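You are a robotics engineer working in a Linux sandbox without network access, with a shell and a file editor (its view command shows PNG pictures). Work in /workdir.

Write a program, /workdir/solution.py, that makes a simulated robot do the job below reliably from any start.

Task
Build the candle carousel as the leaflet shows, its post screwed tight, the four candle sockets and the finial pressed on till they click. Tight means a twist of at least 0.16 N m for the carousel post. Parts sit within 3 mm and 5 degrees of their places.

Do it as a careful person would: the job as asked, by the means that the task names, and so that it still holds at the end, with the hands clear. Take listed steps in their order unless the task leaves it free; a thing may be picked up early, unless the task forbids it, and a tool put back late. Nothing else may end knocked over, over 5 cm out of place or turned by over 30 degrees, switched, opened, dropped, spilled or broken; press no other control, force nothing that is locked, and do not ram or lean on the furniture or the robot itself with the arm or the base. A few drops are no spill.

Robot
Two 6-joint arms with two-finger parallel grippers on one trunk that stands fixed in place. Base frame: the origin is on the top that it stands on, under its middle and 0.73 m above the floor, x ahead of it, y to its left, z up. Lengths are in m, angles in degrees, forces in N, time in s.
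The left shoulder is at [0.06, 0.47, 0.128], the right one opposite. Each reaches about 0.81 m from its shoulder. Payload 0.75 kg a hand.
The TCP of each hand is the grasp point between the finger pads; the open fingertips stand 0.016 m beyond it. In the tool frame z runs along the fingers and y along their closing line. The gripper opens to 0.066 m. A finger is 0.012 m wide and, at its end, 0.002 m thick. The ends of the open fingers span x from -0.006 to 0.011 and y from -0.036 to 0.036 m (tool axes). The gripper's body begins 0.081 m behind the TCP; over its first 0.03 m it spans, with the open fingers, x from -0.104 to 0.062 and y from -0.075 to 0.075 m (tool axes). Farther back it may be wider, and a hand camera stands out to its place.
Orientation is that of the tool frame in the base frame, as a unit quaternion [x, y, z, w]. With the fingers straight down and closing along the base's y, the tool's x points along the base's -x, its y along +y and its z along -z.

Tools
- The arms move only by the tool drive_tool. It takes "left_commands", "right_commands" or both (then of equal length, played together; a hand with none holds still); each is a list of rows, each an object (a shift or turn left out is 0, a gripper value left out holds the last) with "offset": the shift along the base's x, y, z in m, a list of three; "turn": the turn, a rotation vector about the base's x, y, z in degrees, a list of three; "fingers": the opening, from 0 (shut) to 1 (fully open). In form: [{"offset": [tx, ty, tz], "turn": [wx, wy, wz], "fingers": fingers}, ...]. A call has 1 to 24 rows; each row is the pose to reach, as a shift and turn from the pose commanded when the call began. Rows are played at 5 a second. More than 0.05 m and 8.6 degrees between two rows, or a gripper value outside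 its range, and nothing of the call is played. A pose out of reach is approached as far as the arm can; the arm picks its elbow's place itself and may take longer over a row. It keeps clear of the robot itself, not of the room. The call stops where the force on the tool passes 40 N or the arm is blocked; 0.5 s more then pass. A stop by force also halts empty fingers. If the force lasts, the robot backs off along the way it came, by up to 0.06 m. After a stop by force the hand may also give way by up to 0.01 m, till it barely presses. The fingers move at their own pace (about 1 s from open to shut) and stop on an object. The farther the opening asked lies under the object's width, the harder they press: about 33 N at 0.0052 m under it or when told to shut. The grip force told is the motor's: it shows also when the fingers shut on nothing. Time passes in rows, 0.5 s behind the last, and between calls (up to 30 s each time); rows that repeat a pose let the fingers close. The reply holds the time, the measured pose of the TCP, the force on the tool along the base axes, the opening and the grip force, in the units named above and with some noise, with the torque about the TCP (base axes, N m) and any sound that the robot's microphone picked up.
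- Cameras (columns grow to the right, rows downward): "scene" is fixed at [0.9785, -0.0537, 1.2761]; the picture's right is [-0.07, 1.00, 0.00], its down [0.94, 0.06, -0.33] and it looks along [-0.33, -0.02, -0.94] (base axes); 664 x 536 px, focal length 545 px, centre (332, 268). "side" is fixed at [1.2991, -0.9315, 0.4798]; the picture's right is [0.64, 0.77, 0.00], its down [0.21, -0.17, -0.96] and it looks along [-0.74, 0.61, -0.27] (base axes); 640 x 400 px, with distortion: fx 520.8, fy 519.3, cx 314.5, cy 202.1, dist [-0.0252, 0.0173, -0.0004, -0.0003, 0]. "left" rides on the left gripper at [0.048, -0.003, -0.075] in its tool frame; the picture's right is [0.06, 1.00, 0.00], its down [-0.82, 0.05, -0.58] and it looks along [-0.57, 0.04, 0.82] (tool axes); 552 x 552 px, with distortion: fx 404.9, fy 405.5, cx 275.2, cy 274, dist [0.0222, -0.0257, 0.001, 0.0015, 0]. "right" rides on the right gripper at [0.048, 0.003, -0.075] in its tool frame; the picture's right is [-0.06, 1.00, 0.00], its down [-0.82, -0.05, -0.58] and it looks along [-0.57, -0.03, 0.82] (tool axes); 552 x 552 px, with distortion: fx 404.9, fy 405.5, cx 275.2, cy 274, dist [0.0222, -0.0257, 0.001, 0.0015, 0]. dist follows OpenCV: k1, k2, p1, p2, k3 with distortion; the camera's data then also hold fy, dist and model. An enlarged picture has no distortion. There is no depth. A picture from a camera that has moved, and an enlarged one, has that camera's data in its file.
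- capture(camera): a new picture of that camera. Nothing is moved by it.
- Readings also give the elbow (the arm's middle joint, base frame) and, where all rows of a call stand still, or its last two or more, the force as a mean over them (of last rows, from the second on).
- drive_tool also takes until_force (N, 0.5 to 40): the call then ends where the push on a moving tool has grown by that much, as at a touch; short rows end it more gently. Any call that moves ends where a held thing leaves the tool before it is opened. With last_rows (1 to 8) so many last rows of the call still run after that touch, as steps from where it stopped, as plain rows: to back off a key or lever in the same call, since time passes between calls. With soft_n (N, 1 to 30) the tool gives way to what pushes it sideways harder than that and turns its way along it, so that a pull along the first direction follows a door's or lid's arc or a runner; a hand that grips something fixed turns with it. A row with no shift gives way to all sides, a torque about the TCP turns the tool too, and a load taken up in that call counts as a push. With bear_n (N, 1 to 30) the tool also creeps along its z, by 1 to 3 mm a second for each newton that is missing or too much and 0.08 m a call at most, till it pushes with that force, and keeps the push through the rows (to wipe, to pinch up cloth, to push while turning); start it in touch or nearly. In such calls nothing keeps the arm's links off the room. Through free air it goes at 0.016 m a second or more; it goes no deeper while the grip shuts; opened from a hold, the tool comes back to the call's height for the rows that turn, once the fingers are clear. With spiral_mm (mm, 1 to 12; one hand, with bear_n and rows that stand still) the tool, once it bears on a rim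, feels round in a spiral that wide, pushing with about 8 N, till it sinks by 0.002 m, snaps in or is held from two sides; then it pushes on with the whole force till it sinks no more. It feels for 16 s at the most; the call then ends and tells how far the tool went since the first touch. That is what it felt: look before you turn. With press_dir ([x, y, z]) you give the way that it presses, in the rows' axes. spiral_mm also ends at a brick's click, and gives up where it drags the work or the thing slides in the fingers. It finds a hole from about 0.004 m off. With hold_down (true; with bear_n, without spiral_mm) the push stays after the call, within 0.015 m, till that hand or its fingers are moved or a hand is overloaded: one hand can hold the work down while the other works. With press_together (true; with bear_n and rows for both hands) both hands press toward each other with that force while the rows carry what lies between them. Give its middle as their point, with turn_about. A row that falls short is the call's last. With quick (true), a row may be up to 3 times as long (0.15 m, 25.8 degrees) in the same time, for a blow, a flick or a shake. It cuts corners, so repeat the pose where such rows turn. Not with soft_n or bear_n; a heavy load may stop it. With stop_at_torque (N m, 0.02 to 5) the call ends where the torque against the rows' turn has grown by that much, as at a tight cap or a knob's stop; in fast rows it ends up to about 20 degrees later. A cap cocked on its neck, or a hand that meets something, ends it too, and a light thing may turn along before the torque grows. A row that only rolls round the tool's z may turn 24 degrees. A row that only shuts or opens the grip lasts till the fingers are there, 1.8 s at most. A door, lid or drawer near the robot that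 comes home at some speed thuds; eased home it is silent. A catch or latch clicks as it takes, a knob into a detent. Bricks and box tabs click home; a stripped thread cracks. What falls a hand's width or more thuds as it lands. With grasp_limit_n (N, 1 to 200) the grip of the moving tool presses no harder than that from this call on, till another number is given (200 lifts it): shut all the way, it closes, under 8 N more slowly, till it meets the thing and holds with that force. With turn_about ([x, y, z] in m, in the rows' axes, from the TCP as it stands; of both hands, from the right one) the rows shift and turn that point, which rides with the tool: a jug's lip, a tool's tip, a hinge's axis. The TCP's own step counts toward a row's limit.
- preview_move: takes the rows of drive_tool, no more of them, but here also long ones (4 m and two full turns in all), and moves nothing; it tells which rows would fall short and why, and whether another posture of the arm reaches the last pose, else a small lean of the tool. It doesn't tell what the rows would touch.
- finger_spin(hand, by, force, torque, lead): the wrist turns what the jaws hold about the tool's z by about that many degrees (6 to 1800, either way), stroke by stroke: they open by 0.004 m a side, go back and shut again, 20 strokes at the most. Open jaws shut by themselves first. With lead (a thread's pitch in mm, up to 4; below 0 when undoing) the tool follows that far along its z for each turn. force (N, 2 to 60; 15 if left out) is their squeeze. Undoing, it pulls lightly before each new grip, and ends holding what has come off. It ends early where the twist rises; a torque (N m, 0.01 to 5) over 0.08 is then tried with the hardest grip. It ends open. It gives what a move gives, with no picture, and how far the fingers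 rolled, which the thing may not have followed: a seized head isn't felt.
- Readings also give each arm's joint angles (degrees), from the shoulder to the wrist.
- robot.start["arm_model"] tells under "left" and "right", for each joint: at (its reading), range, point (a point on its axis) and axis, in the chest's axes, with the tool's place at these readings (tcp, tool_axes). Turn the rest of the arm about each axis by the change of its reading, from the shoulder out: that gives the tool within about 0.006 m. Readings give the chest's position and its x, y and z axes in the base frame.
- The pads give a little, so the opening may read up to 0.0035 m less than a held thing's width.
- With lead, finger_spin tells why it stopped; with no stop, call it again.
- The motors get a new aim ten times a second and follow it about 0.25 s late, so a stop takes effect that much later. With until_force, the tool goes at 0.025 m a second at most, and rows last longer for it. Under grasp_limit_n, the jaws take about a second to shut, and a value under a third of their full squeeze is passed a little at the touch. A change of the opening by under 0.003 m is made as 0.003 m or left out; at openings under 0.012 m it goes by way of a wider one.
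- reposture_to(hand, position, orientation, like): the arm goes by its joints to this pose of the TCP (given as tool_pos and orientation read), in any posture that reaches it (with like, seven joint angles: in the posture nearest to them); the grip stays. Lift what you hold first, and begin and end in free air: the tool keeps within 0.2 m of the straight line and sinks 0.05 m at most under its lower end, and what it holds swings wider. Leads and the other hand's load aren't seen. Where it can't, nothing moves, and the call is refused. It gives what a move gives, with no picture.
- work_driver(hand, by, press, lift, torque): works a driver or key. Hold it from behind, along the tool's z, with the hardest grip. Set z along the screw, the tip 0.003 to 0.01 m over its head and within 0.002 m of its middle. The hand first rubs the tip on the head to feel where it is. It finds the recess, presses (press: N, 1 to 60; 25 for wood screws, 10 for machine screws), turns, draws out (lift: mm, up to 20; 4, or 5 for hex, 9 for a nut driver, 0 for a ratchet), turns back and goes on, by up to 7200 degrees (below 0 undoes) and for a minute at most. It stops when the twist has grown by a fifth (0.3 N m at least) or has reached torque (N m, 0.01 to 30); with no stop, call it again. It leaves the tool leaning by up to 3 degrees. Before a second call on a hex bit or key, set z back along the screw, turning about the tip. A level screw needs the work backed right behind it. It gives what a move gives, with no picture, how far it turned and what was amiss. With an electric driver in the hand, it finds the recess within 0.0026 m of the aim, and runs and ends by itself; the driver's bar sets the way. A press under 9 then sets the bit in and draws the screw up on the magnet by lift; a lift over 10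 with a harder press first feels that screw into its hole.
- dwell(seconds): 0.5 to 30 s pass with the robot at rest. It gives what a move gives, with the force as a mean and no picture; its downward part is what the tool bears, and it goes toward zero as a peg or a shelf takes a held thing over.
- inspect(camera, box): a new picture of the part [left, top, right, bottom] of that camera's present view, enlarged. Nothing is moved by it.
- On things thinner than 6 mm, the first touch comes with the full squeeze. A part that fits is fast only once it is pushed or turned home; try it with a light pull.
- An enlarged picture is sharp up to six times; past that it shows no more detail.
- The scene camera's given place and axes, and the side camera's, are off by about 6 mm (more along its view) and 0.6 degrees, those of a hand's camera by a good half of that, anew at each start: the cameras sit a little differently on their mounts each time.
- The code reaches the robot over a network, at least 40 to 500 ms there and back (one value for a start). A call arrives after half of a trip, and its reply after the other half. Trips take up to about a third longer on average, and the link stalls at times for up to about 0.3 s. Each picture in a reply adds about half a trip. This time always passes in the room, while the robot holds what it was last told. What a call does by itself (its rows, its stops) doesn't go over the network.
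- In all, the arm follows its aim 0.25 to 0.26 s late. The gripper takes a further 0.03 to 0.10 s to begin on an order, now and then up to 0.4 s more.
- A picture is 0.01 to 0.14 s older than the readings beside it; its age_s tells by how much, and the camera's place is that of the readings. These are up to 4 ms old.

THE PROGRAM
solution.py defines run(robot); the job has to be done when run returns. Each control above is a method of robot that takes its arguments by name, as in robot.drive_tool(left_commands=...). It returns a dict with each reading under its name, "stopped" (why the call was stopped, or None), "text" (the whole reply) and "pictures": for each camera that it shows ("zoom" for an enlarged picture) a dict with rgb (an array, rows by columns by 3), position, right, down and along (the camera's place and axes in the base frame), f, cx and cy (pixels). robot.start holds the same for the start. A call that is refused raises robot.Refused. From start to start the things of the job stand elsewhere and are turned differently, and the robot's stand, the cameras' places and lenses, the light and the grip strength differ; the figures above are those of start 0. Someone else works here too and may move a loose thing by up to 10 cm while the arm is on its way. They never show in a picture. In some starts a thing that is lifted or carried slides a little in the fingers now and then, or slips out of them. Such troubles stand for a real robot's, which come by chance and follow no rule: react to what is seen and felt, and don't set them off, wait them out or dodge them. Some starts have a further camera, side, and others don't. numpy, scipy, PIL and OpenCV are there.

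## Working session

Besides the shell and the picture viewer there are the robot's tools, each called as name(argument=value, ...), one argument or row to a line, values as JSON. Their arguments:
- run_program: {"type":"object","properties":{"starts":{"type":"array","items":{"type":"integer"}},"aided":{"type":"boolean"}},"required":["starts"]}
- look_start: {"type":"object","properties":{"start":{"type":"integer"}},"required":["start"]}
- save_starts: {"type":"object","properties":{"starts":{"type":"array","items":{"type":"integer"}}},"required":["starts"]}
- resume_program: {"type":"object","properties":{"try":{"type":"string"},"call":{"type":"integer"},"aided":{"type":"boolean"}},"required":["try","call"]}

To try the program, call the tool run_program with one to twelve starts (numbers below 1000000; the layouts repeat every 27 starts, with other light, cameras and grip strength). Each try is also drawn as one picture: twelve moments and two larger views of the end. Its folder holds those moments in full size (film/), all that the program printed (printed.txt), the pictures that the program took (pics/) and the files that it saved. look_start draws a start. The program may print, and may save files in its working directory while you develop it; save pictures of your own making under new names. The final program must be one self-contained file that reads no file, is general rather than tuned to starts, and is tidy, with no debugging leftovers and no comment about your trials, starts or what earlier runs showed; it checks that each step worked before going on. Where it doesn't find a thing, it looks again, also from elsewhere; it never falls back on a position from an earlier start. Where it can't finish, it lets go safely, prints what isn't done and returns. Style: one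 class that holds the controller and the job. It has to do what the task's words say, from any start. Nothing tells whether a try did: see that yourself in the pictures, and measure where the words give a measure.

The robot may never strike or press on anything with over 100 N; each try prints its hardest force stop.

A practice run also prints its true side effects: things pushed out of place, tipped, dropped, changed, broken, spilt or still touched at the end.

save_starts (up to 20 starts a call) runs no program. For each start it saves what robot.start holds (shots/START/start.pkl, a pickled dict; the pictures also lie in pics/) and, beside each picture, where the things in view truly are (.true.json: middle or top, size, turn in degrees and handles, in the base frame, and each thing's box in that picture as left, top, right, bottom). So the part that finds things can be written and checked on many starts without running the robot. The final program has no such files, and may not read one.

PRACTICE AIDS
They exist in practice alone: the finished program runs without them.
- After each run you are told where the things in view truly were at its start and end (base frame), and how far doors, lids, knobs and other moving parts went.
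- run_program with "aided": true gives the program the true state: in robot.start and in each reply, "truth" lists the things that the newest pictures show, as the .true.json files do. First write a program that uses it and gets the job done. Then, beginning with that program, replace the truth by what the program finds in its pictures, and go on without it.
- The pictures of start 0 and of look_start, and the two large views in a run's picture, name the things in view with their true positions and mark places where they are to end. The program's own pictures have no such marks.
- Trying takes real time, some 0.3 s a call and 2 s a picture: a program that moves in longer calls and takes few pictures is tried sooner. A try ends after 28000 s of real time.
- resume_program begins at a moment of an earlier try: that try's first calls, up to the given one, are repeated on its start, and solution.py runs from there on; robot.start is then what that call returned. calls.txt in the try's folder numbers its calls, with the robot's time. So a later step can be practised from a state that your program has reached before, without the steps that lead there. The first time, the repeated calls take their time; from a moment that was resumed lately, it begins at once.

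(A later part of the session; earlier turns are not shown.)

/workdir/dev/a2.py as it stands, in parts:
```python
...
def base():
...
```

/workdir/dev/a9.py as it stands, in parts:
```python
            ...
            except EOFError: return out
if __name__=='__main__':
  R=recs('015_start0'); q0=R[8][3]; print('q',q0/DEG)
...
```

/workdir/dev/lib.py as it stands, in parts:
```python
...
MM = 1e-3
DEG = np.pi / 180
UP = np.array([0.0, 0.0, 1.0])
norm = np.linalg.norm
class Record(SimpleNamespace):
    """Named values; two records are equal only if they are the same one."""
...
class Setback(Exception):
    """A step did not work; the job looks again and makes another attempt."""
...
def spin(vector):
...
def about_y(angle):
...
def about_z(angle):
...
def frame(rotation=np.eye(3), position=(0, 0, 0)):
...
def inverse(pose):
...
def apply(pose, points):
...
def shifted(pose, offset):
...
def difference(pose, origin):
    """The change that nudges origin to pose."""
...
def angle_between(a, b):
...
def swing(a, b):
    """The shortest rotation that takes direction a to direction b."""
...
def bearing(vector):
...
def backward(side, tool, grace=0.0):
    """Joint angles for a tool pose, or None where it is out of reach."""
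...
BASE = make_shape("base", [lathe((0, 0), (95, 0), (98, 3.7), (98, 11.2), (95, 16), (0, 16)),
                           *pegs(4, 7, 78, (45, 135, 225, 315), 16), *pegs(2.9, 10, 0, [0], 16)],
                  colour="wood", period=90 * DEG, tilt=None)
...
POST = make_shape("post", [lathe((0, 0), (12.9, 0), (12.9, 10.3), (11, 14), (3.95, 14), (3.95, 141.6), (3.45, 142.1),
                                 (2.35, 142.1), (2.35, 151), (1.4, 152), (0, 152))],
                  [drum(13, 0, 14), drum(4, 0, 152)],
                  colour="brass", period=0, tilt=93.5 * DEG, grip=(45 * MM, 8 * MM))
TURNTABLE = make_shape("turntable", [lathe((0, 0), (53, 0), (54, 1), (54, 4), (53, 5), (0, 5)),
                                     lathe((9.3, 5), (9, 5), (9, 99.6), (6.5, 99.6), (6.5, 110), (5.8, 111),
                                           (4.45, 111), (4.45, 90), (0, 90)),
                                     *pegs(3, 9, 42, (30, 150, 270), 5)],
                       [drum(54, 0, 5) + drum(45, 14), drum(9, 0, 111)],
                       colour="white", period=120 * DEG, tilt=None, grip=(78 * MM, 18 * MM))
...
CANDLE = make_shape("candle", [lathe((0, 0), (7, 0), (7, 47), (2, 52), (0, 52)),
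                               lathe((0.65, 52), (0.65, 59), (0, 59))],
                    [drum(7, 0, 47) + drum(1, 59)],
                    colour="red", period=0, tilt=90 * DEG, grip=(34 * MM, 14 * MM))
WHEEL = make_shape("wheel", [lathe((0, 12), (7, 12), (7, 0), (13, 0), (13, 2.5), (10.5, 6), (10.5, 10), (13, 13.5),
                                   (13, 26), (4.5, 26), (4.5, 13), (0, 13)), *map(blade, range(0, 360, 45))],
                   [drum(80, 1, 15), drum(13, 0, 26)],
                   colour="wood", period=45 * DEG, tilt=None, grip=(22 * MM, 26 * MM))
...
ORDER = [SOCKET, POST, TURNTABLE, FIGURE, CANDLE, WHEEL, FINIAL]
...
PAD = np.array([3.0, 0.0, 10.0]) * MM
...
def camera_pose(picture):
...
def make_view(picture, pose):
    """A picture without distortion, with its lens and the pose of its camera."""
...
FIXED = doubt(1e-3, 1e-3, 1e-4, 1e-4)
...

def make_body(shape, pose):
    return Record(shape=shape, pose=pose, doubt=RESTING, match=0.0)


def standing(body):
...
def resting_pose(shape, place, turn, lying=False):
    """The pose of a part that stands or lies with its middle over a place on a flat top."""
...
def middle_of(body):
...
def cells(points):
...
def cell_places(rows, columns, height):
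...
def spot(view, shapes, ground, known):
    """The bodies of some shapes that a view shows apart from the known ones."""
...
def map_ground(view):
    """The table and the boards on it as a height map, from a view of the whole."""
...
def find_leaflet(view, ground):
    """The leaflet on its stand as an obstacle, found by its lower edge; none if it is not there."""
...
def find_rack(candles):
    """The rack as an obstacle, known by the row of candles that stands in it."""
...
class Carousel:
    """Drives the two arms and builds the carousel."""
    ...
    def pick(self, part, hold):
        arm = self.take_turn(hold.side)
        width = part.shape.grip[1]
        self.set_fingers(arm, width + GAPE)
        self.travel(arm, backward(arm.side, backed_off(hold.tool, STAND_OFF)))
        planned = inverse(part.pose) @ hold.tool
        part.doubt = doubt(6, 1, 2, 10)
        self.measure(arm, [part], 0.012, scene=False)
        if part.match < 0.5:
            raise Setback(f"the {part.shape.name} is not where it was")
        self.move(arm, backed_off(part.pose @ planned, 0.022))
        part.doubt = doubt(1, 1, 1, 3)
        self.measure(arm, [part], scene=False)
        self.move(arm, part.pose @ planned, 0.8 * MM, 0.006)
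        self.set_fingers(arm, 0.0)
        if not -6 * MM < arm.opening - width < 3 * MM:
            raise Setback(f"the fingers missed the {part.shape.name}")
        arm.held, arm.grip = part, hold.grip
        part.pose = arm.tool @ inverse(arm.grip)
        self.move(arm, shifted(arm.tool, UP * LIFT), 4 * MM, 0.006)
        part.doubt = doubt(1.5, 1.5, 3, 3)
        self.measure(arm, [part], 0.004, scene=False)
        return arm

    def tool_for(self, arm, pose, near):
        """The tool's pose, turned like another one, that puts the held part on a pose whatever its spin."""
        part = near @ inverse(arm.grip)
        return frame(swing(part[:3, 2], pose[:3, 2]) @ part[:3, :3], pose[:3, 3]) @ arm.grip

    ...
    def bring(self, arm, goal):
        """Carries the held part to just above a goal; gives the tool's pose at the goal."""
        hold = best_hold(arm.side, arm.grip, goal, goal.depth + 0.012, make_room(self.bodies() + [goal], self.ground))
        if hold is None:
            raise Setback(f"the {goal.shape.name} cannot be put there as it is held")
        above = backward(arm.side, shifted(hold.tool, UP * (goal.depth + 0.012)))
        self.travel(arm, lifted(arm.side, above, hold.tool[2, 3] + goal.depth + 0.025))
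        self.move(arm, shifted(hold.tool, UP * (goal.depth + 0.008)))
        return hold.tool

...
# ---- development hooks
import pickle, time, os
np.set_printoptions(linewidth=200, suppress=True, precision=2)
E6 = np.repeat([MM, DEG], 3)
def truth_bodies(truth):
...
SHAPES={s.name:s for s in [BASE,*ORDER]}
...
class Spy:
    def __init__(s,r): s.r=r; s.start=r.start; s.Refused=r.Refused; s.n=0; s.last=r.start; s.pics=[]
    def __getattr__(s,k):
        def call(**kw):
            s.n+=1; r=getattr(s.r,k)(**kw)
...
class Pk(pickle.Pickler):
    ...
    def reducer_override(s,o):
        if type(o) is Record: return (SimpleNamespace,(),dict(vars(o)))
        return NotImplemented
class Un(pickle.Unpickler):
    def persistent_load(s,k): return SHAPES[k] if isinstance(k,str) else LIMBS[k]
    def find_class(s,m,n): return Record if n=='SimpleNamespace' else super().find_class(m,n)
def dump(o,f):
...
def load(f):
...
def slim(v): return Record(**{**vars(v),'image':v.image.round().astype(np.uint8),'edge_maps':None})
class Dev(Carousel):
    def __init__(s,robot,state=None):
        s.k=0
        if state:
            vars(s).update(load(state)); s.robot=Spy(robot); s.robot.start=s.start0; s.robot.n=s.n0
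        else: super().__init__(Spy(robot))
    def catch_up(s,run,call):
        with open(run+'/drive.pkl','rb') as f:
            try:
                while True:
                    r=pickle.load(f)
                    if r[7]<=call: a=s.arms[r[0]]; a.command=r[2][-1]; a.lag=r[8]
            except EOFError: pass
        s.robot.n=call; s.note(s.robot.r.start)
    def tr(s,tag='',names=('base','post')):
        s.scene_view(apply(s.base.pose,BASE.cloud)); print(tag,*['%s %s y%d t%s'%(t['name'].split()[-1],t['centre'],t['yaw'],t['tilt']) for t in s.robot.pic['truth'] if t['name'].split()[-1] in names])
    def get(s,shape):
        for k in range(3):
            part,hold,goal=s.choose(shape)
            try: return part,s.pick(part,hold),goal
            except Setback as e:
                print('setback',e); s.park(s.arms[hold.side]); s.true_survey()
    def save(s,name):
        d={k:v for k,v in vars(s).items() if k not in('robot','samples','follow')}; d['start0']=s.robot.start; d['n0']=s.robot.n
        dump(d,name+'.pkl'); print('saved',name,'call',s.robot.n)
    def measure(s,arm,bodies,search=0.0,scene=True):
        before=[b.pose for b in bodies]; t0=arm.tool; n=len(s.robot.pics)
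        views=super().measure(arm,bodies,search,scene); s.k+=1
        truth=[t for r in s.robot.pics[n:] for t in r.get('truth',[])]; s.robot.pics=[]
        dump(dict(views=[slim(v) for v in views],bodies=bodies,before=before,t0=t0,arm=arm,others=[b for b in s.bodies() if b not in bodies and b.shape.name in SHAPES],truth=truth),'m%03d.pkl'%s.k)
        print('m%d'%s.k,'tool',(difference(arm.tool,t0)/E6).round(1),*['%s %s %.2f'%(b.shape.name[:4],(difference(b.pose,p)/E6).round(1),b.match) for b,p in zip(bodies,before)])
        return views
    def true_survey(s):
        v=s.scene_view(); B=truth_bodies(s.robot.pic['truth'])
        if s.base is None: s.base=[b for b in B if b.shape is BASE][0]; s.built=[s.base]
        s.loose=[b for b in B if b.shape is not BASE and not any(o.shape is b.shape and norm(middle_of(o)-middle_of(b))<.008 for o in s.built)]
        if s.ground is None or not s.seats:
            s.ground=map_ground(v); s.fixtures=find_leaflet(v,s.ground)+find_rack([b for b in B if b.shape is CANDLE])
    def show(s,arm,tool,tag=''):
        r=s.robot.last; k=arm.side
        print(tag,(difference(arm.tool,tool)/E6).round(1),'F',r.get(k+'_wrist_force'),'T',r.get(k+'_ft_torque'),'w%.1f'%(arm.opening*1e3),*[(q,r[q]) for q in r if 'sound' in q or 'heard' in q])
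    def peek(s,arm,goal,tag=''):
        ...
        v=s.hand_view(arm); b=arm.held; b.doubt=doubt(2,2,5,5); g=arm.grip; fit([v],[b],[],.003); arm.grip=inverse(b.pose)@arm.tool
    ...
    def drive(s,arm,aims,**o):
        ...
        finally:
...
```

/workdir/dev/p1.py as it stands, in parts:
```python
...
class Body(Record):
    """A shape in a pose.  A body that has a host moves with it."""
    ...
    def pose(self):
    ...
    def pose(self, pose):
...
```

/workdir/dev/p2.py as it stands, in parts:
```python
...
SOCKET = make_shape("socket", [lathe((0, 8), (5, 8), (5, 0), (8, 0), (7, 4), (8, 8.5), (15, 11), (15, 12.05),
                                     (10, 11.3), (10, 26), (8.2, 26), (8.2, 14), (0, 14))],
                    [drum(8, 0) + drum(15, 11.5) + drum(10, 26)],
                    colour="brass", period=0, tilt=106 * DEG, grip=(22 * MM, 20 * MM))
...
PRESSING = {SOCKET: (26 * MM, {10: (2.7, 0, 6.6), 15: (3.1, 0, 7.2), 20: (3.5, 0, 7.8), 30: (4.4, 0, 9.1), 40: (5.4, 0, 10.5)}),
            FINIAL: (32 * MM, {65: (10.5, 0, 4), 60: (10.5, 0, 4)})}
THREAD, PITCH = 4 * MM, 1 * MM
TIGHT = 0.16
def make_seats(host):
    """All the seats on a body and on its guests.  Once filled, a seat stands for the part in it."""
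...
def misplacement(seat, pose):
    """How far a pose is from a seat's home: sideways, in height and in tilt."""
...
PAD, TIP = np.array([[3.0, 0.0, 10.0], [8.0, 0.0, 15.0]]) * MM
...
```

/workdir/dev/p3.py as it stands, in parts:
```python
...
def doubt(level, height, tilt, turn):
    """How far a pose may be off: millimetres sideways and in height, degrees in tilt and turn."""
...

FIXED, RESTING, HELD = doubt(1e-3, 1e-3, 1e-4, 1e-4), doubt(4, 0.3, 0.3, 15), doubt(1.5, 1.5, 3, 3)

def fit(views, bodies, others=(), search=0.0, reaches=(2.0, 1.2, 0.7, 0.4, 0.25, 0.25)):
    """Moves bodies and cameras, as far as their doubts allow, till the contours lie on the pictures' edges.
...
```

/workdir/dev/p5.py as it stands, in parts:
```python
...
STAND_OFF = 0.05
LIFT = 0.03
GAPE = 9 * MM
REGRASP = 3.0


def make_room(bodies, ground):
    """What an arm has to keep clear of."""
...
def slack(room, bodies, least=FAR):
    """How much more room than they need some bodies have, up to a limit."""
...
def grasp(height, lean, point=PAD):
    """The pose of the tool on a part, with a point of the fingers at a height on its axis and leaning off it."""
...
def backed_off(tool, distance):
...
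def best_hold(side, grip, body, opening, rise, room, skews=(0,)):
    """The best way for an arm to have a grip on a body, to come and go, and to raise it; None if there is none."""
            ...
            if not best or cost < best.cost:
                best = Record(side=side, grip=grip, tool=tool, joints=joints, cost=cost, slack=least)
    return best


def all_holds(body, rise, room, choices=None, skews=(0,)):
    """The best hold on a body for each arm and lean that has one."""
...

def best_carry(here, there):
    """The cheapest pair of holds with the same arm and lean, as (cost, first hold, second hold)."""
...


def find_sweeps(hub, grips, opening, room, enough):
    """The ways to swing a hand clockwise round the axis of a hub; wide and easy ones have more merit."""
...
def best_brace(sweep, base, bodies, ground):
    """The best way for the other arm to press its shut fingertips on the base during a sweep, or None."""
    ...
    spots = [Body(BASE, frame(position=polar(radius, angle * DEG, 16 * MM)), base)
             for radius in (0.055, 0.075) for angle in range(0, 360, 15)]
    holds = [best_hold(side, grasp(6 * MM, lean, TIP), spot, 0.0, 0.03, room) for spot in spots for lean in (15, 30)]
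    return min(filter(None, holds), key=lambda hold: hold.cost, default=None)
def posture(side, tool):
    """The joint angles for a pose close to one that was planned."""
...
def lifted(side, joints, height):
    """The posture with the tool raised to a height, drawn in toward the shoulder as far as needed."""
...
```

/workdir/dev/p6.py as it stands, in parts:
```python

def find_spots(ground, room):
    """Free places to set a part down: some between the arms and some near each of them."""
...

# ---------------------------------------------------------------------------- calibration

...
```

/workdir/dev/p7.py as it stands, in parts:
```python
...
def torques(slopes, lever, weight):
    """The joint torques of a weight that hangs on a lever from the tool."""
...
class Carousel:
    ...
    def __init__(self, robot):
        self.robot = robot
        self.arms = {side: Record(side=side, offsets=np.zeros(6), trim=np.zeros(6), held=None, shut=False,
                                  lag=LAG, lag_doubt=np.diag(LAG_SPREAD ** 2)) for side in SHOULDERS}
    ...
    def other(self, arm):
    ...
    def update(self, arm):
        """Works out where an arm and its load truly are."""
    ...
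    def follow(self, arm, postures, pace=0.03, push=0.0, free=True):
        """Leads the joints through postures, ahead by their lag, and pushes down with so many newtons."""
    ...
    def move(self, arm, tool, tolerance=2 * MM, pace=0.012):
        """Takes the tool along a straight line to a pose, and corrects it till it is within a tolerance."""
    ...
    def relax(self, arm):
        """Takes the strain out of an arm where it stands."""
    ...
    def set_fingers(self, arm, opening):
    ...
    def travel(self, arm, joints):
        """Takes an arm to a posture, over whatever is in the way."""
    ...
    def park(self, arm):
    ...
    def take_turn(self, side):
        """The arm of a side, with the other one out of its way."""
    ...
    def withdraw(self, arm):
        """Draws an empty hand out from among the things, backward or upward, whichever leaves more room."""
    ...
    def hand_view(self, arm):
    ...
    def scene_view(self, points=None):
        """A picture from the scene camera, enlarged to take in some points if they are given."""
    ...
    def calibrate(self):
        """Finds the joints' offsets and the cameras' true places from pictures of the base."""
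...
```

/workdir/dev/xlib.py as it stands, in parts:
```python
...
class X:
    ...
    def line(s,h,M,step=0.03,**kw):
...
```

```bash
cd /workdir/dev; python - <<'E'
s=open('p6.py').read(); a=s.index('def find_spots'); b=s.index('# ---------------------------------------------------------------------------- calibration')
s=s[:a]+'''def find_spots(room):
    """Free places to set a part down: some between the arms and some near each of them."""
    ground = room.ground
    places = cell_places(*(8 * np.array(np.nonzero(ground.flat[::8, ::8]))), 0.0)
    places[:, 2] = ground.height[cells(places)]
    above = room.points[room.points[:, 2] > ground.height[cells(room.points)] + 3 * MM]
    free = cKDTree(above[:, :2]).query(places[:, :2])[0]
    reach = np.array([norm(places[:, :2] - shoulder[:2], axis=1) for shoulder in SHOULDERS.values()])
    spots = []
    for count, remoteness in ((4, reach.max(0)), (2, abs(reach[0] - 0.42)), (2, abs(reach[1] - 0.42))):
        cost = np.where((free > 0.03) & (places[:, 0] > 0.3), remoteness - 3 * np.minimum(free, 0.06), np.inf)
        for _ in range(count):
            if np.isfinite(cost.min()):
                spots.append(places[cost.argmin()])
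                cost[norm(places - spots[-1], axis=1) < 0.06] = np.inf
    return spots


def find_stops(shape, room, lying):
    """Poses in which a part can be set down, standing or lying."""
    poses = [resting_pose(shape, place, turn * DEG, lying)
             for place in find_spots(room) for turn in (range(0, 360, 60) if lying else [0])]
    return [Body(shape, pose, depth=0.0) for pose in poses if slack(room, [Body(shape, shifted(pose, UP * 0.01))]) > 4 * MM]


def plan_carry(part, seats, room, lying):
    """The cost, first hold and goal of the cheapest way to get a part seated by way of one or two stops."""
    rest = make_room([body for body in room.bodies if body is not part], room.ground)
    stops = find_stops(part.shape, rest, False) + (find_stops(part.shape, rest, True) if lying else [])
    for stop in stops:
        stop.holds = all_holds(stop, LIFT, rest, {choice for body in (part, *seats) for choice in body.holds})
        stop.ahead = min(best_carry(stop, seat)[0] for seat in seats) + REGRASP
    plans = []
    for stop in stops:
        cost, hold, _ = best_carry(part, stop)
        ahead = min(stop.ahead, *(best_carry(stop, other)[0] + REGRASP + other.ahead for other in stops))
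        plans.append((cost + ahead, hold, stop))
    return min(plans, key=lambda plan: plan[0], default=(np.inf, None, None))


'''+s[b:]
open('p6.py','w').write(s)
s=open('p5.py').read(); a=s.index('def best_carry'); b=s.index('def find_sweeps')
s=s[:a]+'''def best_carry(start, goal):
    """The cost, first hold and goal of the cheapest way to carry a part straight from one place to another."""
    plans = [(hold.cost + goal.holds[side, lean].cost + (lean < 10), hold, goal)
             for (side, lean), hold in start.holds.items() if (side, lean) in goal.holds]
    return min(plans, key=lambda plan: plan[0], default=(np.inf, None, None))


'''+s[b:]
s=s.replace('''best = Record(side=side, grip=grip, tool=tool, joints=joints, cost=cost, slack=least)''','''best = Record(side=side, body=body, grip=grip, tool=tool, cost=cost)''')
open('p5.py','w').write(s)
s=open('p3.py').read()
s=s.replace('FIXED, RESTING, HELD = doubt(1e-3, 1e-3, 1e-4, 1e-4), doubt(4, 0.3, 0.3, 15), doubt(1.5, 1.5, 3, 3)','''FIXED, STEADY = doubt(1e-3, 1e-3, 1e-4, 1e-4), doubt(1, 0.2, 0.1, 1)
RESTING, HELD = doubt(4, 0.3, 0.3, 15), doubt(1.5, 1.5, 3, 3)''')
open('p3.py','w').write(s)
E
cat > p8.py <<'E'
    # ------------------------------------------------------------------------ handling

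    def pick(self, hold):
        """Takes up a part; gives the arm that holds it."""
        arm, part = self.take_turn(hold.side), hold.body
        width = part.shape.grip[1]
        planned = inverse(part.pose) @ hold.tool
        self.set_fingers(arm, width + GAPE)
        self.travel(arm, posture(arm.side, backed_off(hold.tool, STAND_OFF)))
        view = self.measure(arm, {part: doubt(6, 1, 2, 4)}, 0.012, scene=False)[0]
        if part.match < 0.55:
            self.loose.remove(part)
            self.loose += spot(view, [part.shape], self.ground, self.bodies())
            raise Setback(f"the {part.shape.name} is not where it was")
        self.move(arm, backed_off(part.pose @ planned, 0.022))
        self.measure(arm, {part: doubt(1, 1, 1, 3)}, scene=False)
        self.move(arm, part.pose @ planned, 0.8 * MM, 0.006)
        self.set_fingers(arm, 0.0)
        if not -6 * MM < arm.opening - width < 3 * MM:
            raise Setback(f"the fingers missed the {part.shape.name}")
        arm.held, arm.grip = part, frame(about_z(bearing(planned[:3, 1]) - np.pi / 2)) @ hold.grip
        self.move(arm, shifted(arm.tool, UP * LIFT), 4 * MM, 0.006)
        self.check_grip(arm)
        return arm

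    def check_grip(self, arm):
        """Finds how the held part sits in the fingers: it may have slid, or swung about their closing line."""
        view, guesses = self.hand_view(arm), []
        for swung in (0, -12, 12, -25, 25, -40, 40, -60, 60):
            tool = arm.tool @ frame(about_y(swung * DEG), PAD) @ frame(position=-PAD)
            guesses.append(Body(arm.held.shape, tool @ inverse(arm.grip)))
            guesses[-1].doubt = doubt(3, 3, 6, 6)
            fit([view], guesses[-1:], self.bodies(), 0.008)
            if guesses[-1].match > 0.75:
                break
        best = max(guesses, key=lambda guess: guess.match)
        if arm.opening < EMPTY or best.match < 0.4:
            raise Setback(f"the {arm.held.shape.name} slipped")
        arm.grip = inverse(best.pose) @ arm.tool
        self.update(arm)

    def hold_at(self, arm, goal):
        """The best way for an arm to have its part at a goal with the grip that it has, or None."""
        room = make_room([*self.bodies(), goal], self.ground)
        return best_hold(arm.side, arm.grip, goal, goal.shape.grip[1] + GAPE, goal.depth + HOVER, room)

    def tool_for(self, arm, pose, near):
        """The tool's pose, turned like another one, that puts the held part on a pose whatever its spin."""
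        part = near @ inverse(arm.grip)
        return frame(swing(part[:3, 2], pose[:3, 2]) @ part[:3, :3], pose[:3, 3]) @ arm.grip

    def bring(self, arm, goal):
        """Carries the held part to just above a goal; gives the tool's pose at the goal."""
        for _ in range(3):
            hold, grip = self.hold_at(arm, goal), arm.grip
            if hold is None:
                break
            above = posture(arm.side, shifted(hold.tool, UP * (goal.depth + HOVER)))
            self.travel(arm, lifted(arm.side, above, hold.tool[2, 3] + goal.depth + 0.025))
            self.check_grip(arm)
            if norm(difference(arm.grip, grip) / doubt(3, 3, 4, 90)) < 1.5:
                tool = self.tool_for(arm, goal.pose, hold.tool)
                self.move(arm, shifted(tool, UP * (goal.depth + 0.008)))
                return tool
        raise Setback(f"the {goal.shape.name} cannot be put there as it is held")

    def release(self, arm):
        self.relax(arm)
        self.set_fingers(arm, arm.held.shape.grip[1] + GAPE)
        arm.held = None
        self.move(arm, backed_off(arm.tool, STAND_OFF), 5 * MM, 0.006)

    def set_down(self, arm, stop):
        self.lower(arm, shifted(self.bring(arm, stop), -UP * 2 * MM))
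        part = arm.held
        self.release(arm)
        self.measure(arm, {part: HELD}, 0.006, scene=False)

    def put_aside(self, arm):
        """Lifts the held part clear of whatever it is on, and sets it down on a free place."""
        part, room = arm.held, make_room(self.bodies(), self.ground)
        rise = next((rise for rise in np.arange(0, 0.17, 0.01)
                     if slack(room, [Body(part.shape, shifted(part.pose, UP * rise))]) > 5 * MM), 0.0)
        self.move(arm, shifted(arm.tool, UP * rise), 4 * MM, 0.006)
        for lying in (False, True)[:1 + bool(part.shape.tilt)]:
            holds = list(filter(None, (self.hold_at(arm, stop) for stop in find_stops(part.shape, room, lying))))
            if holds:
                return self.set_down(arm, min(holds, key=lambda hold: hold.cost).body)
        raise Setback(f"the {part.shape.name} cannot be set down as it is held")

    def let_go(self, arm):
        """Lowers the held part, just as it hangs, onto the nearest free place."""
        part = arm.held
        place = min(find_spots(make_room(self.bodies(), self.ground)), key=lambda spot: norm(spot - SHOULDERS[arm.side]))
        tool = shifted(arm.tool, place - np.r_[middle_of(part)[:2], apply(part.pose, part.shape.cloud)[:, 2].min()])
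        above = backward(arm.side, shifted(tool, UP * 0.04))
        if above is not None:
            self.travel(arm, above)
        self.lower(arm, shifted(arm.tool, -UP * (arm.tool[2, 3] - tool[2, 3])), 5 * MM)
        self.release(arm)

    def clear_hands(self):
        """Lets go of everything and takes both arms out of the way."""
        for arm in self.arms.values():
            if arm.held and arm.opening < EMPTY:
                self.loose.remove(arm.held)
                arm.held = None
            if arm.held:
                arm.failures += 1
                self.put_aside(arm) if arm.failures < 3 else self.let_go(arm)
            elif arm.shut and arm.opening > EMPTY:
                self.relax(arm)
                self.set_fingers(arm, arm.opening + GAPE)
            arm.failures = 0
            if self.ground:
                self.withdraw(arm)
        for arm in self.arms.values():
            self.park(arm)

    # ------------------------------------------------------------------------ the steps of the leaflet

    def choose(self, shape):
        """The hold to pick up a loose part of a shape with, and the seat or the stop to take it to."""
        seats = [seat for seat in self.seats if seat.shape is shape and not seat.filled]
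        parts = [part for part in self.loose if part.shape is shape]
        room = make_room(self.bodies(), self.ground)
        for seat in seats:
            seat.holds = all_holds(seat, seat.depth + HOVER, make_room([*room.bodies, seat], self.ground))
        for part in parts:
            part.holds = all_holds(part, LIFT, room, skews=(0, -15, 15, -30, 30))
        plans = [(np.inf, None, None)] + [best_carry(part, seat) for part in parts for seat in seats]
        for lying in (False, True)[:1 + bool(shape.tilt)]:
            if min(plan[0] for plan in plans) > REGRASP * (1 + lying):
                plans += [plan_carry(part, seats, room, lying) for part in parts if part.holds]
        _, hold, goal = min(plans, key=lambda plan: plan[0])
        if hold is None:
            raise Setback(f"no {shape.name} can be reached and brought to its place")
        return hold, goal

    def anchor(self, seat):
        """The body by whose outline a seat is found."""
        return seat.host if seat.host.shape is TURNTABLE else self.base

    def line_up(self, arm, seat, near):
        """Steers the held part to just over its seat by what the cameras show; gives the tool's pose at the seat."""
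        anchor = self.anchor(seat)
        for look in range(5):
            self.measure(arm, {anchor: STEADY if anchor is self.base else doubt(0.5, 0.3, 0.3, 4), arm.held: HELD}, 0.0 if look else 0.004)
            if anchor.match < 0.45:
                raise Setback(f"the {anchor.shape.name} is not where it was")
            if arm.held.match < 0.5:
                self.check_grip(arm)
            tool = self.tool_for(arm, seat.pose, near)
            above = shifted(tool, UP * (seat.depth + 3 * MM))
            error = difference(above, arm.tool)
            self.move(arm, above, 0.6 * MM)
            if look and norm(error * [1, 1, 0.3, 0.02, 0.02, 0.02]) < 1.5 * MM:
                break
        return tool

    def insert(self, arm, seat):
        """Puts the held part on its seat, as far as it goes without force."""
        part, near = arm.held, self.bring(arm, seat)
        seat.clicks = self.clicks
        for _ in range(4):
            self.lower(arm, self.line_up(arm, seat, near))
            self.measure(arm, {self.anchor(seat): STEADY, part: HELD}, 0.003)
            sideways, height, _ = misplacement(seat, part.pose)
            if sideways < 2.5 * MM and height < min(0.72 * seat.depth, 7 * MM):
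                break
            self.move(arm, shifted(arm.tool, UP * (seat.depth + 5 * MM - height)), pace=0.006)
        else:
            raise Setback(f"the {seat.shape.name} does not go onto its seat")
        self.release(arm)
        self.loose.remove(part)
        seat.pose, seat.filled = part.pose, True
        self.inspect_seat(arm, seat)
        seat.done = seat.shape not in (*PRESSING, POST)

    def inspect_seat(self, arm, seat):
        """Gives how high a part sits over its home; one that sits wrong counts as loose again."""
        self.measure(arm, {self.anchor(seat): STEADY, seat: doubt(1.5, 2, 3, 10)}, 0.004)
        sideways, height, tilt = misplacement(seat, seat.pose)
        fastened = seat.shape in (*PRESSING, POST)
        if seat.match < 0.45 or sideways > 2.5 * MM or tilt > (7 if fastened else 4) * DEG or height > (6.5 if fastened else 2.5) * MM:
            self.loose.append(Body(seat.shape, seat.pose))
            self.vacate(seat)
            raise Setback(f"the {seat.shape.name} does not sit right")
        return height

    def vacate(self, seat):
        seat.offset, seat.filled, seat.done = seat.home, False, False
        for guest in self.seats:
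            if guest.host is seat:
                self.vacate(guest)

    def press(self, seat):
        """Presses a part home with the shut fingers till it clicks."""
        height, points = PRESSING[seat.shape]
        home = Body(seat.shape, seat.home, seat.host)
        room = make_room([body for body in self.bodies() if body is not seat], self.ground)
        holds = [best_hold(side, grasp(height, lean, np.array(point) * MM), home, 0.0, 0.03, room)
                 for side in SHOULDERS for lean, point in points.items()]
        hold = min(filter(None, holds), key=lambda hold: hold.cost, default=None)
        if hold is None:
            raise Setback(f"the {seat.shape.name} cannot be reached to press it")
        arm, planned = self.take_turn(hold.side), inverse(home.pose) @ hold.tool
        self.set_fingers(arm, 0.0)
        self.travel(arm, posture(arm.side, shifted(hold.tool, UP * 0.03)))
        self.inspect_seat(arm, seat)
        if self.clicks == seat.clicks:
            self.move(arm, shifted(home.pose @ planned, UP * 0.016), 1 * MM)
            self.measure(arm, {self.base: STEADY, seat: HELD}, scene=False)
            self.move(arm, shifted(home.pose @ planned, UP * 0.014), 0.7 * MM)
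            self.lower(arm, home.pose @ planned)
            if self.clicks == seat.clicks:
                self.bear_down(arm, home.pose @ planned, range(3, 27, 2))
            self.relax(arm)
            self.move(arm, shifted(arm.tool, UP * 0.025), 4 * MM, 0.006)
        if self.inspect_seat(arm, seat) > (0.6 if self.clicks == seat.clicks else 2.0) * MM:
            seat.clicks = self.clicks
            raise Setback(f"the {seat.shape.name} has not clicked home")
        seat.offset, seat.done = seat.home, True

    def take_post(self, post, grips, opening, enough, favour):
        """Puts one open hand round the post and the other one firmly on the base; gives the first one's sweep."""
        hub = frame(position=post.pose[:3, 3])
        sweeps = find_sweeps(hub, grips, opening, make_room(self.bodies(), self.ground), enough)
        for sweep in sorted(sweeps, key=lambda sweep: -sweep.merit - favour.get(sweep.side, 0.0)):
            if brace := best_brace(sweep, self.base, self.bodies(), self.ground):
                break
        else:
            raise Setback("the post cannot be reached to turn it")
        arm, helper = self.take_turn(sweep.side), self.arms[brace.side]
        tool = frame(about_z(sweep.start)) @ sweep.grip
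        self.set_fingers(arm, opening)
        self.travel(arm, posture(arm.side, backed_off(hub @ tool, 0.03)))
        self.inspect_seat(arm, post)
        self.move(arm, backed_off(shifted(tool, post.pose[:3, 3]), 0.008))
        self.set_fingers(helper, 0.0)
        self.travel(helper, posture(helper.side, shifted(brace.tool, UP * 0.02)))
        self.move(helper, brace.tool)
        self.lower(helper, shifted(brace.tool, -UP * 0.009))
        self.bear_down(helper, helper.tool, (5, 10, 15))
        return sweep

    def orbit(self, arm, hub, grip, start, end, push):
        """Swings the hand round the axis of a hub; gives the torque about that axis that the wrist ends with."""
        angles = np.linspace(start, end, int(abs(end - start) / (4 * DEG)) + 2)
        self.follow(arm, [posture(arm.side, hub @ frame(about_z(angle)) @ grip) for angle in angles], 0.01, push)
        return arm.torques[5] / arm.tool[2, 2]

    def stroke(self, post, sweep, stages):
        """Turns the post by one swing of the hand; gives the twist at each stage, less the wrist's friction."""
        arm = self.arms[sweep.side]
        self.measure(arm, {self.base: STEADY, post: doubt(0.5, 1, 0.5, 0.01)}, scene=False)
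        hub, marks = frame(position=post.pose[:3, 3]), np.linspace(sweep.start, sweep.end, stages + 1)
        self.move(arm, hub @ frame(about_z(sweep.start)) @ sweep.grip, 0.8 * MM)
        self.set_fingers(arm, 0.0)
        if not 0 < sweep.opening - arm.opening < 15 * MM:
            raise Setback("the fingers missed the post")
        forth = [self.orbit(arm, hub, sweep.grip, *span, 2.0 / stages ** 2) for span in zip(marks, marks[1:])]
        self.relax(arm)
        self.set_fingers(arm, sweep.opening)
        back = [self.orbit(arm, hub, sweep.grip, *span, 0.0) for span in zip(marks[::-1], marks[-2::-1])]
        return list(np.add(forth, np.mean(back)))

    def screw(self, post):
        """Runs the post down its thread by the shaft, till the fingers slip on it."""
        sweep = self.take_post(post, [grasp(45 * MM, lean) for lean in (30, 35, 40, 45)], 18 * MM, 135 * DEG, {})
        turns_left = 1.5
        for _ in range(40):
            self.stroke(post, sweep, 1)
            down = misplacement(post, post.pose)[1] < PITCH
            turns_left = turns_left - (sweep.start - sweep.end) / (2 * np.pi) if down else 1.5
            if turns_left < 0:
                post.offset, post.screwed = post.home, True
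                return
        raise Setback("the post does not go down its thread")

    def tighten(self, post):
        """Twists the post by its wide foot, with the stronger hand, till the wrist feels that it is tight."""
        for arm in self.arms.values():
            self.set_fingers(arm, 0.0)
        favour = {side: arm.squeeze / 4 for side, arm in self.arms.items()}
        sweep = self.take_post(post, [grasp(8.5 * MM, lean) for lean in (-42, -44)], 34 * MM, 45 * DEG, favour)
        twists = []
        for _ in range(12):
            twists += self.stroke(post, sweep, 3)
            if len(twists) >= 12 and np.mean(twists[-9:]) >= TIGHT:
                break
        self.twist = np.mean(twists[-9:])
        post.offset, post.done = post.home, True

    # ------------------------------------------------------------------------ the job

    def advance(self):
        """Does the next step of the leaflet, or a part of it; tells whether there was one."""
        seat = min((seat for seat in self.seats if not seat.done), default=None,
                   key=lambda seat: (ORDER.index(seat.shape), not seat.filled))
        if seat is None:
            return False
        if not seat.filled:
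            hold, seat = self.choose(seat.shape)
            arm = self.pick(hold)
            if seat.host is None:
                self.set_down(arm, seat)
                return True
            self.insert(arm, seat)
            seat.screwed = False
        if seat.shape in PRESSING:
            self.press(seat)
        elif seat.shape is POST:
            self.tighten(seat) if seat.screwed else self.screw(seat)
        return True

    def build(self):
        most, attempts = 0, 0
        while attempts < PATIENCE:
            attempts += 1
            try:
                self.clear_hands()
                self.survey()
                if not self.calibrated:
                    self.calibrate()
                    self.fixtures, self.loose = [], []
                elif not self.advance():
                    break
            except (Setback, self.robot.Refused) as setback:
                print("Setback:", setback)
            if (done := sum(seat.done for seat in self.seats)) > most:
                most, attempts = done, 0
E
python - <<'E'
import os; os.chdir('/workdir/dev')
def sub(f,a,b):
    s=open(f).read(); assert a in s,(f,a); open(f,'w').write(s.replace(a,b))
sub('p5.py','LIFT = 0.03\n','LIFT = 0.03\nHOVER = 0.012\nEMPTY = 1.5 * MM\nPATIENCE = 10\n')
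sub('p7.py','held=None, shut=False,','held=None, shut=False, failures=0,')
sub('mk','p7.py h0','p7.py p8.py p9.py h0')
open('p9.py','w').write('')
s=open('h0.py').read()
s=s.replace('make_body(','Body(').replace('import pickle, time, os','import pickle, time, os, argparse, traceback')
s=s.replace("        return NotImplemented","        if type(o) is Body: return (argparse.Namespace,(),dict(vars(o)))\n        return NotImplemented")
s=s.replace("return Record if n=='SimpleNamespace' else super()","return Record if n=='SimpleNamespace' else (lambda: Body.__new__(Body)) if n=='Namespace' else super()")
a=s.index('class Dev')
s=s[:a]+'''class Dev(Carousel):
    """logs, checkpoints and comparison with the truth; true=True takes the survey from the truth"""
    def __init__(s,robot,state=None,true=False,stop=None):
        s.k=0
        if state:
            vars(s).update(load(state)); s.robot=Spy(robot); s.robot.start=s.start0; s.robot.n=s.n0
        else: super().__init__(Spy(robot))
        s.true=true; s.stop=stop; s.t0=time.time()
    def log(s,*a):
        with open('log.txt','a') as f: print('[%d %ds]'%(s.robot.n,time.time()-s.t0),*a,file=f)
    def save(s,name):
        d={k:v for k,v in vars(s).items() if k not in('robot','samples','follow','stop')}; d['start0']=s.robot.start; d['n0']=s.robot.n
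        d['start0']={**s.robot.start,'pictures':{'scene':s.robot.start['pictures']['scene']}}
        if s.ground: d['ground']=Record(**{**vars(s.ground),'height':s.ground.height.astype(np.float32)})
        dump(d,name+'.pkl')
    def truths(s,n):
        return [t for r in s.robot.pics[n:] for t in r.get('truth',[])]
    def versus(s,b,truth):
        T=[t for t in truth_bodies(truth) if t.shape is b.shape]
        if not T: return ''
        t=min(T,key=lambda t:norm(middle_of(t)-middle_of(b))); d=(middle_of(b)-middle_of(t))/MM
        y=''
        if b.shape.period: y=' y%.0f'%(((bearing(b.pose[:3,0])-bearing(t.pose[:3,0]))/b.shape.period+.5)%1*b.shape.period/DEG-b.shape.period/DEG/2)
        return ' vs(%.1f %.1f %.1f t%.0f/%.0f%s)'%(*d,angle_between(b.pose[:3,2],UP)/DEG,angle_between(t.pose[:3,2],UP)/DEG,y)
    def measure(s,arm,doubts,search=0.0,scene=True):
        bodies=list(doubts); before=[b.pose for b in bodies]; t0=arm.tool; n=len(s.robot.pics)
        views=super().measure(arm,doubts,search,scene); s.k+=1; truth=s.truths(n); s.robot.pics=[]
        dump(dict(views=[slim(v) for v in views],bodies=[Body(b.shape,b.pose) for b in bodies],before=before,t0=t0,others=[Body(b.shape,b.pose) for b in s.bodies() if b not in bodies and b.shape.name in SHAPES],truth=truth),'m%03d.pkl'%s.k)
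        f=lambda d:'%.1fmm %.1fd'%(norm(d[:3])/MM,norm(d[3:])/DEG)
        s.log('  m%d'%s.k,'tool',f(difference(arm.tool,t0)),*['| %s %s m%.2f%s'%(b.shape.name[:4],f(difference(b.pose,p)),b.match,s.versus(b,truth)) for b,p in zip(bodies,before)])
        return views
    def check_grip(s,arm):
        g=arm.grip; n=len(s.robot.pics); super().check_grip(arm); d=difference(inverse(arm.grip),inverse(g))
        s.log('  grip',(d/E6).round(1),'w%.1f G%.0f'%(arm.opening/MM,arm.squeeze),s.versus(arm.held,s.truths(n)))
    def survey(s):
        if s.stop and s.stop(s): raise KeyboardInterrupt
        s.save('c%d'%s.robot.n); s.log('SURVEY c%d'%s.robot.n,'done',sum(q.done for q in s.seats))
        if not s.true: return super().survey()
        v=s.scene_view(); B=truth_bodies(s.robot.pic['truth'])
        if s.base is None: s.base=[b for b in B if b.shape is BASE][0]; s.seats=make_seats(s.base)
        for q in s.seats:
            if q.filled and q.shape is TURNTABLE:
                t=[b for b in B if b.shape is TURNTABLE][0]; a=(bearing(t.pose[:3,0])-bearing(q.pose[:3,0])+np.pi/3)%(2*np.pi/3)-np.pi/3; q.pose=q.pose@frame(about_z(a))
        s.loose=[b for b in B if b.shape is not BASE and not any(o.filled and o.shape is b.shape and norm(middle_of(o)-middle_of(b))<.012 for o in s.seats)]
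        s.ground=map_ground(v)
        if not s.fixtures: s.fixtures=find_leaflet(v,s.ground)+find_rack([b for b in B if b.shape is CANDLE])
    def choose(s,shape):
        h,g=super().choose(shape); s.log('CHOOSE',shape.name,h.side,'lean%.0f'%(angle_between(h.grip[:3,2],-UP)/DEG*np.sign(h.grip[0,2])),'c%.1f'%h.cost,(h.body.pose[:3,3]/MM).round(),'' if standing(h.body) else 'LYING','->','seat' if g.host else 'stop',(g.pose[:3,3]/MM).round(),'' if standing(g) else 'LYING'); return h,g
    def lower(s,arm,tool,*a):
        n=s.robot.n; super().lower(arm,tool,*a); s.log('  lowered',s.robot.n-n,'calls',(difference(arm.tool,tool)/E6).round(1))
    def bear_down(s,arm,tool,p):
        n=s.robot.n; super().bear_down(arm,tool,p); s.log('  bore',list(p)[s.robot.n-n-1],'N',(difference(arm.tool,tool)/E6).round(1),'clicks',s.clicks,s.robot.last[arm.side+'_wrist_force'])
    def inspect_seat(s,arm,seat):
        h=super().inspect_seat(arm,seat); s.log('  sits',(np.array(misplacement(seat,seat.pose))/[MM,MM,DEG]).round(1)); return h
    def take_post(s,*a):
        w=super().take_post(*a); s.log('SWEEP',w.side,'%.0f..%.0f'%(w.start/DEG,w.end/DEG),[round(a.squeeze) for a in s.arms.values()]); return w
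    def stroke(s,post,w,n):
        r=super().stroke(post,w,n); s.log('  stroke',np.array(r),'h%.1f'%(misplacement(post,post.pose)[1]/MM),[t['yaw'] for t in s.robot.pic.get('truth',[]) if t['name'][9:] in('base','post')]); return r
    def note(s,r):
        if r.get('stopped') or r.get('heard'): s.log('  !!',r.get('stopped'),r.get('heard'))
        return super().note(r)
    def advance(s):
        try: return super().advance()
        except (Setback,s.robot.Refused) as e: s.log('SETBACK',e); raise
    def clear_hands(s):
        try: return super().clear_hands()
        except (Setback,s.robot.Refused) as e: s.log('SETBACK in clear',e); raise
    def go(s):
        s.t0=time.time()
        try: s.build()
        except KeyboardInterrupt: s.save('c%d'%s.robot.n)
        except Exception: s.log(traceback.format_exc()); print(traceback.format_exc()[-900:])
        print('calls',s.robot.n,'done',sum(q.done for q in s.seats),'%ds'%(time.time()-s.t0))
'''
s=s.replace("    def __init__(s,robot,state=None,true=False,stop=None):\n        s.k=0","    def __init__(s,robot,state=None,true=False,stop=None):\n        s.k=0; s.t0=time.time()")
s=s.replace("""            else:
                s.last=r
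                with open('texts.txt','a') as f: print(s.n,k,repr(r['text']),[(q,r[q]) for q in r if q not in s.start and q not in('text','stopped')],file=f)""","""            else: s.last=r""")
open('h0.py','w').write(s)
E
cat > e20.py <<'E'
def run(robot):
    Dev(robot,true=True).go()
E
./mk e20.py; python -m pyflakes lib.py 2>&1 | head
```

```text
python3.13: No module named pyflakes
```

```bash
cd /workdir/dev; wc -l p?.py h0.py ../solution.py; cat > t_job.py <<'E'
import sys,pickle,time
from lib import *
class R:
    Refused=ValueError
def setup(s):
    r=R(); r.start=pickle.load(open(f'shots/{s}/start.pkl','rb')); c=Carousel(r)
    import json
    B=truth_bodies(json.load(open(f'shots/{s}/pics/000_scene.true.json'))['things'])
    p=r.start['pictures']['scene']; v=make_view(p,camera_pose(p)); v.doubt=doubt(6,10,.6,.6)
    big=[b for b in B if b.shape in(BASE,TURNTABLE,WHEEL)]
    for b in big: b.doubt=FIXED
    fit([v],big,B,search=.03,reaches=(8,6,4,3,2)); v.doubt=FIXED
    c.ground=map_ground(v); c.fixtures=find_leaflet(v,c.ground)+find_rack([b for b in B if b.shape is CANDLE])
    c.base=[b for b in B if b.shape is BASE][0]; c.seats=make_seats(c.base); c.loose=[b for b in B if b is not c.base]
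    return c
if __name__=='__main__':
  for s in map(int,sys.argv[1:]):
    c=setup(s); print('start',s,c.base.pose[:2,3]*1e3); out=[]
    for n in range(30):
        seat=min((q for q in c.seats if not q.filled),key=lambda q:ORDER.index(q.shape),default=None)
        if seat is None: break
        t=time.time()
        try: h,g=c.choose(seat.shape)
        except Setback as e: out.append(str(e)); break
        out.append('%s %s%.0f%s%s %.0fs'%(seat.shape.name[:3],h.side[0],angle_between(h.grip[:3,2],-UP)/DEG*np.sign(h.grip[0,2]),'' if standing(h.body) else 'L','' if g.host else '>stop'+('' if standing(g) else 'L'),time.time()-t))
        if g.host: g.filled=True; c.loose.remove(h.body)
        else: h.body.pose=g.pose
        if g.host and g.shape is POST:
            for grips,o,e in (([grasp(45*MM,l) for l in(30,35,40,45)],18*MM,135*DEG),([grasp(8.5*MM,l) for l in(-42,-44)],34*MM,45*DEG)):
                t=time.time(); W=find_sweeps(frame(position=g.pose[:3,3]),grips,o,make_room(c.bodies(),c.ground),e)
                for side in SHOULDERS:
                    w=max((w for w in W if w.side==side),key=lambda w:w.merit,default=None)
                    b=w and best_brace(w,c.base,c.bodies(),c.ground)
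                    out.append('[%s %s brace %s %.0fs]'%(side[0],w and '%.0f..%.0f'%(w.start/DEG,w.end/DEG),b and '%.1f'%b.cost,time.time()-t)); t=time.time()
    print(' | '.join(out))
E
(timeout 550 python t_job.py 0 2 > /tmp/a.txt 2>&1 &) ; timeout 550 python t_job.py 8 4; sleep 5; cat /tmp/a.txt
```

```text
   319 p1.py
   113 p2.py
   168 p3.py
   223 p4.py
   191 p5.py
   102 p6.py
   277 p7.py
   332 p8.py
     0 p9.py
   118 h0.py
  1845 ../solution.py
  3688 total
start 8 [494.  80.]
soc r20 5s | soc r40 3s | soc r45 2s | soc r60L>stop 10s | soc l15 1s | pos r45 1s | [l 384..249 brace None 1s] | [r 88..16 brace 1.2 2s] | [l 102..57 brace 0.0 1s] | [r 226..196 brace 0.5 2s] | tur l30 1s | fig r30 3s | fig r45 2s | fig r10>stop 5s | fig l25 1s | can r25 3s | can r40 2s | can r45 2s | can r10>stop 5s | can l20 1s | whe l20 1s | fin l100L>stopL 11s | fin l45L 1s
start 4 [446.  77.]
soc r10 5s | soc r35 4s | soc l35 3s | soc r10>stop 5s | soc l10 2s | pos r30 2s | [l 383..248 brace None 1s] | [r 106..19 brace 0.8 3s] | [l 86..41 brace 0.0 1s] | [r -74..-119 brace 0.0 2s] | tur l25 1s | fig r25 4s | fig r40 2s | fig r90L>stopL 11s | fig r55L 1s | can r15 4s | can r35 3s | can r35 2s | can r10>stop 5s | can l15 1s | whe l15 1s | fin l45L 1s
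start 0 [464.  68.]
soc r15 5s | soc r30 3s | soc r35 2s | soc r95L>stopL 10s | soc r60L 1s | pos r30 2s | [l 381..246 brace None 1s] | [r 101..17 brace 0.7 3s] | [l 453..408 brace 0.0 1s] | [r -76..-121 brace 0.0 2s] | tur l30 1s | fig r25 4s | fig r45 2s | fig r10>stop 5s | fig l20 1s | can r20 3s | can r30 3s | can r40 2s | can r10>stop 5s | can l15 1s | whe l20 1s | fin l95L>stopL 11s | fin l45L 1s
start 2 [471. -50.]
soc r10 5s | soc r10 4s | soc r25 2s | soc r25 1s | pos r25 1s | [l 362..254 brace None 3s] | [r 115..-20 brace None 1s] | [l 179..134 brace 0.3 2s] | [r -56..-101 brace 0.0 1s] | tur l45 1s | fig r20 3s | fig r20 2s | fig r10>stop 5s | fig l25 1s | can r10 4s | can r10 3s | can r30 2s | can r50 1s | whe l40 1s | fin l90L>stopL 13s | fin l50L 1s
```

```bash
cd /workdir/dev; python - <<'E'
def sub(f,a,b):
    s=open(f).read(); assert a in s,(f,a); open(f,'w').write(s.replace(a,b))
sub('p5.py','''             for radius in (0.055, 0.075) for angle in range(0, 360, 15)]
    holds = [best_hold(side, grasp(6 * MM, lean, TIP), spot, 0.0, 0.03, room) for spot in spots for lean in (15, 30)]''','''             for radius in (0.055, 0.083) for angle in range(0, 360, 15)]
    holds = [best_hold(side, grasp(6 * MM, lean, TIP), spot, 0.0, 0.03, room) for spot in spots for lean in (20, 35, 50)]''')
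E
./mk; cat > t_br.py <<'E'
from t_job import *
for s in map(int,sys.argv[1:]):
    c=setup(s); out=[]
    for q in c.seats: q.filled=q.shape in(SOCKET,POST)
    c.loose=[b for b in c.loose if b.shape not in(SOCKET,POST)]
    for e in (135,105,75):
        t=time.time(); W=find_sweeps(frame(position=c.base.pose[:3,3]+UP*.016),[grasp(45*MM,l) for l in(30,35,40,45)],18*MM,make_room(c.bodies(),c.ground),e*DEG)
        r=''
        for w in sorted(W,key=lambda w:-w.merit)[:4]:
            b=best_brace(w,c.base,c.bodies(),c.ground); r+=' %s%.0f/%.0f:%s'%(w.side[0],angle_between(w.grip[:3,2],-UP)/DEG,(w.start-w.end)/DEG,'%.1f'%b.cost if b else '-')
        out.append(r+' %.0fs'%(time.time()-t))
    print(s,*out,sep=' |')
E
(timeout 550 python t_br.py 0 2 5 > /tmp/a.txt 2>&1 &) ; timeout 550 python t_br.py 8 4 14; sleep 8; cat /tmp/a.txt
```

```text
8 | l30/135:1.4 l35/135:1.6 l40/135:1.5 l30/81:1.8 5s | l30/102:1.4 l35/102:1.4 l40/102:1.4 l30/81:1.8 4s | l30/75:1.3 l35/75:1.2 l30/75:1.6 l35/75:1.7 4s
4 | l30/135:1.5 l35/135:1.5 l40/135:1.4 l30/96:1.8 8s | l30/105:1.5 l35/105:1.4 l40/105:0.6 l30/96:1.8 7s | l30/75:1.5 l35/75:1.5 l30/72:1.5 r40/72:0.6 9s
14 | r30/135:1.5 r35/135:1.5 r40/135:1.5 r45/135:1.0 9s | r30/105:1.4 r35/105:1.4 r40/105:0.7 l40/102:0.6 10s | r30/75:1.4 l35/75:0.9 r35/75:1.4 l40/75:0.5 10s
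```

```bash
cd /workdir/dev; cat /tmp/a.txt; ./mk e20.py
```

```text
0 | l30/135:1.4 l35/135:1.4 l40/135:1.3 l30/87:1.7 8s | l30/105:1.4 l35/105:1.4 l40/105:0.6 l30/87:1.7 7s | l30/75:1.5 l35/75:1.4 l30/72:1.4 r40/72:0.5 8s
2 | r30/135:1.5 r35/135:1.5 r40/135:1.5 r45/135:1.0 8s | r30/105:1.4 r35/105:1.4 r40/105:0.7 l45/105:0.6 10s | r30/75:1.4 r35/75:1.4 r40/75:0.4 l35/72:0.8 8s
5 | r35/135:1.5 r40/135:0.9 r30/132:1.5 r45/135:0.9 11s | r30/105:1.4 r35/105:1.4 l35/105:1.5 l30/105:1.5 11s | r30/75:1.4 r35/75:1.3 r40/75:0.3 l30/72:1.5 9s
```

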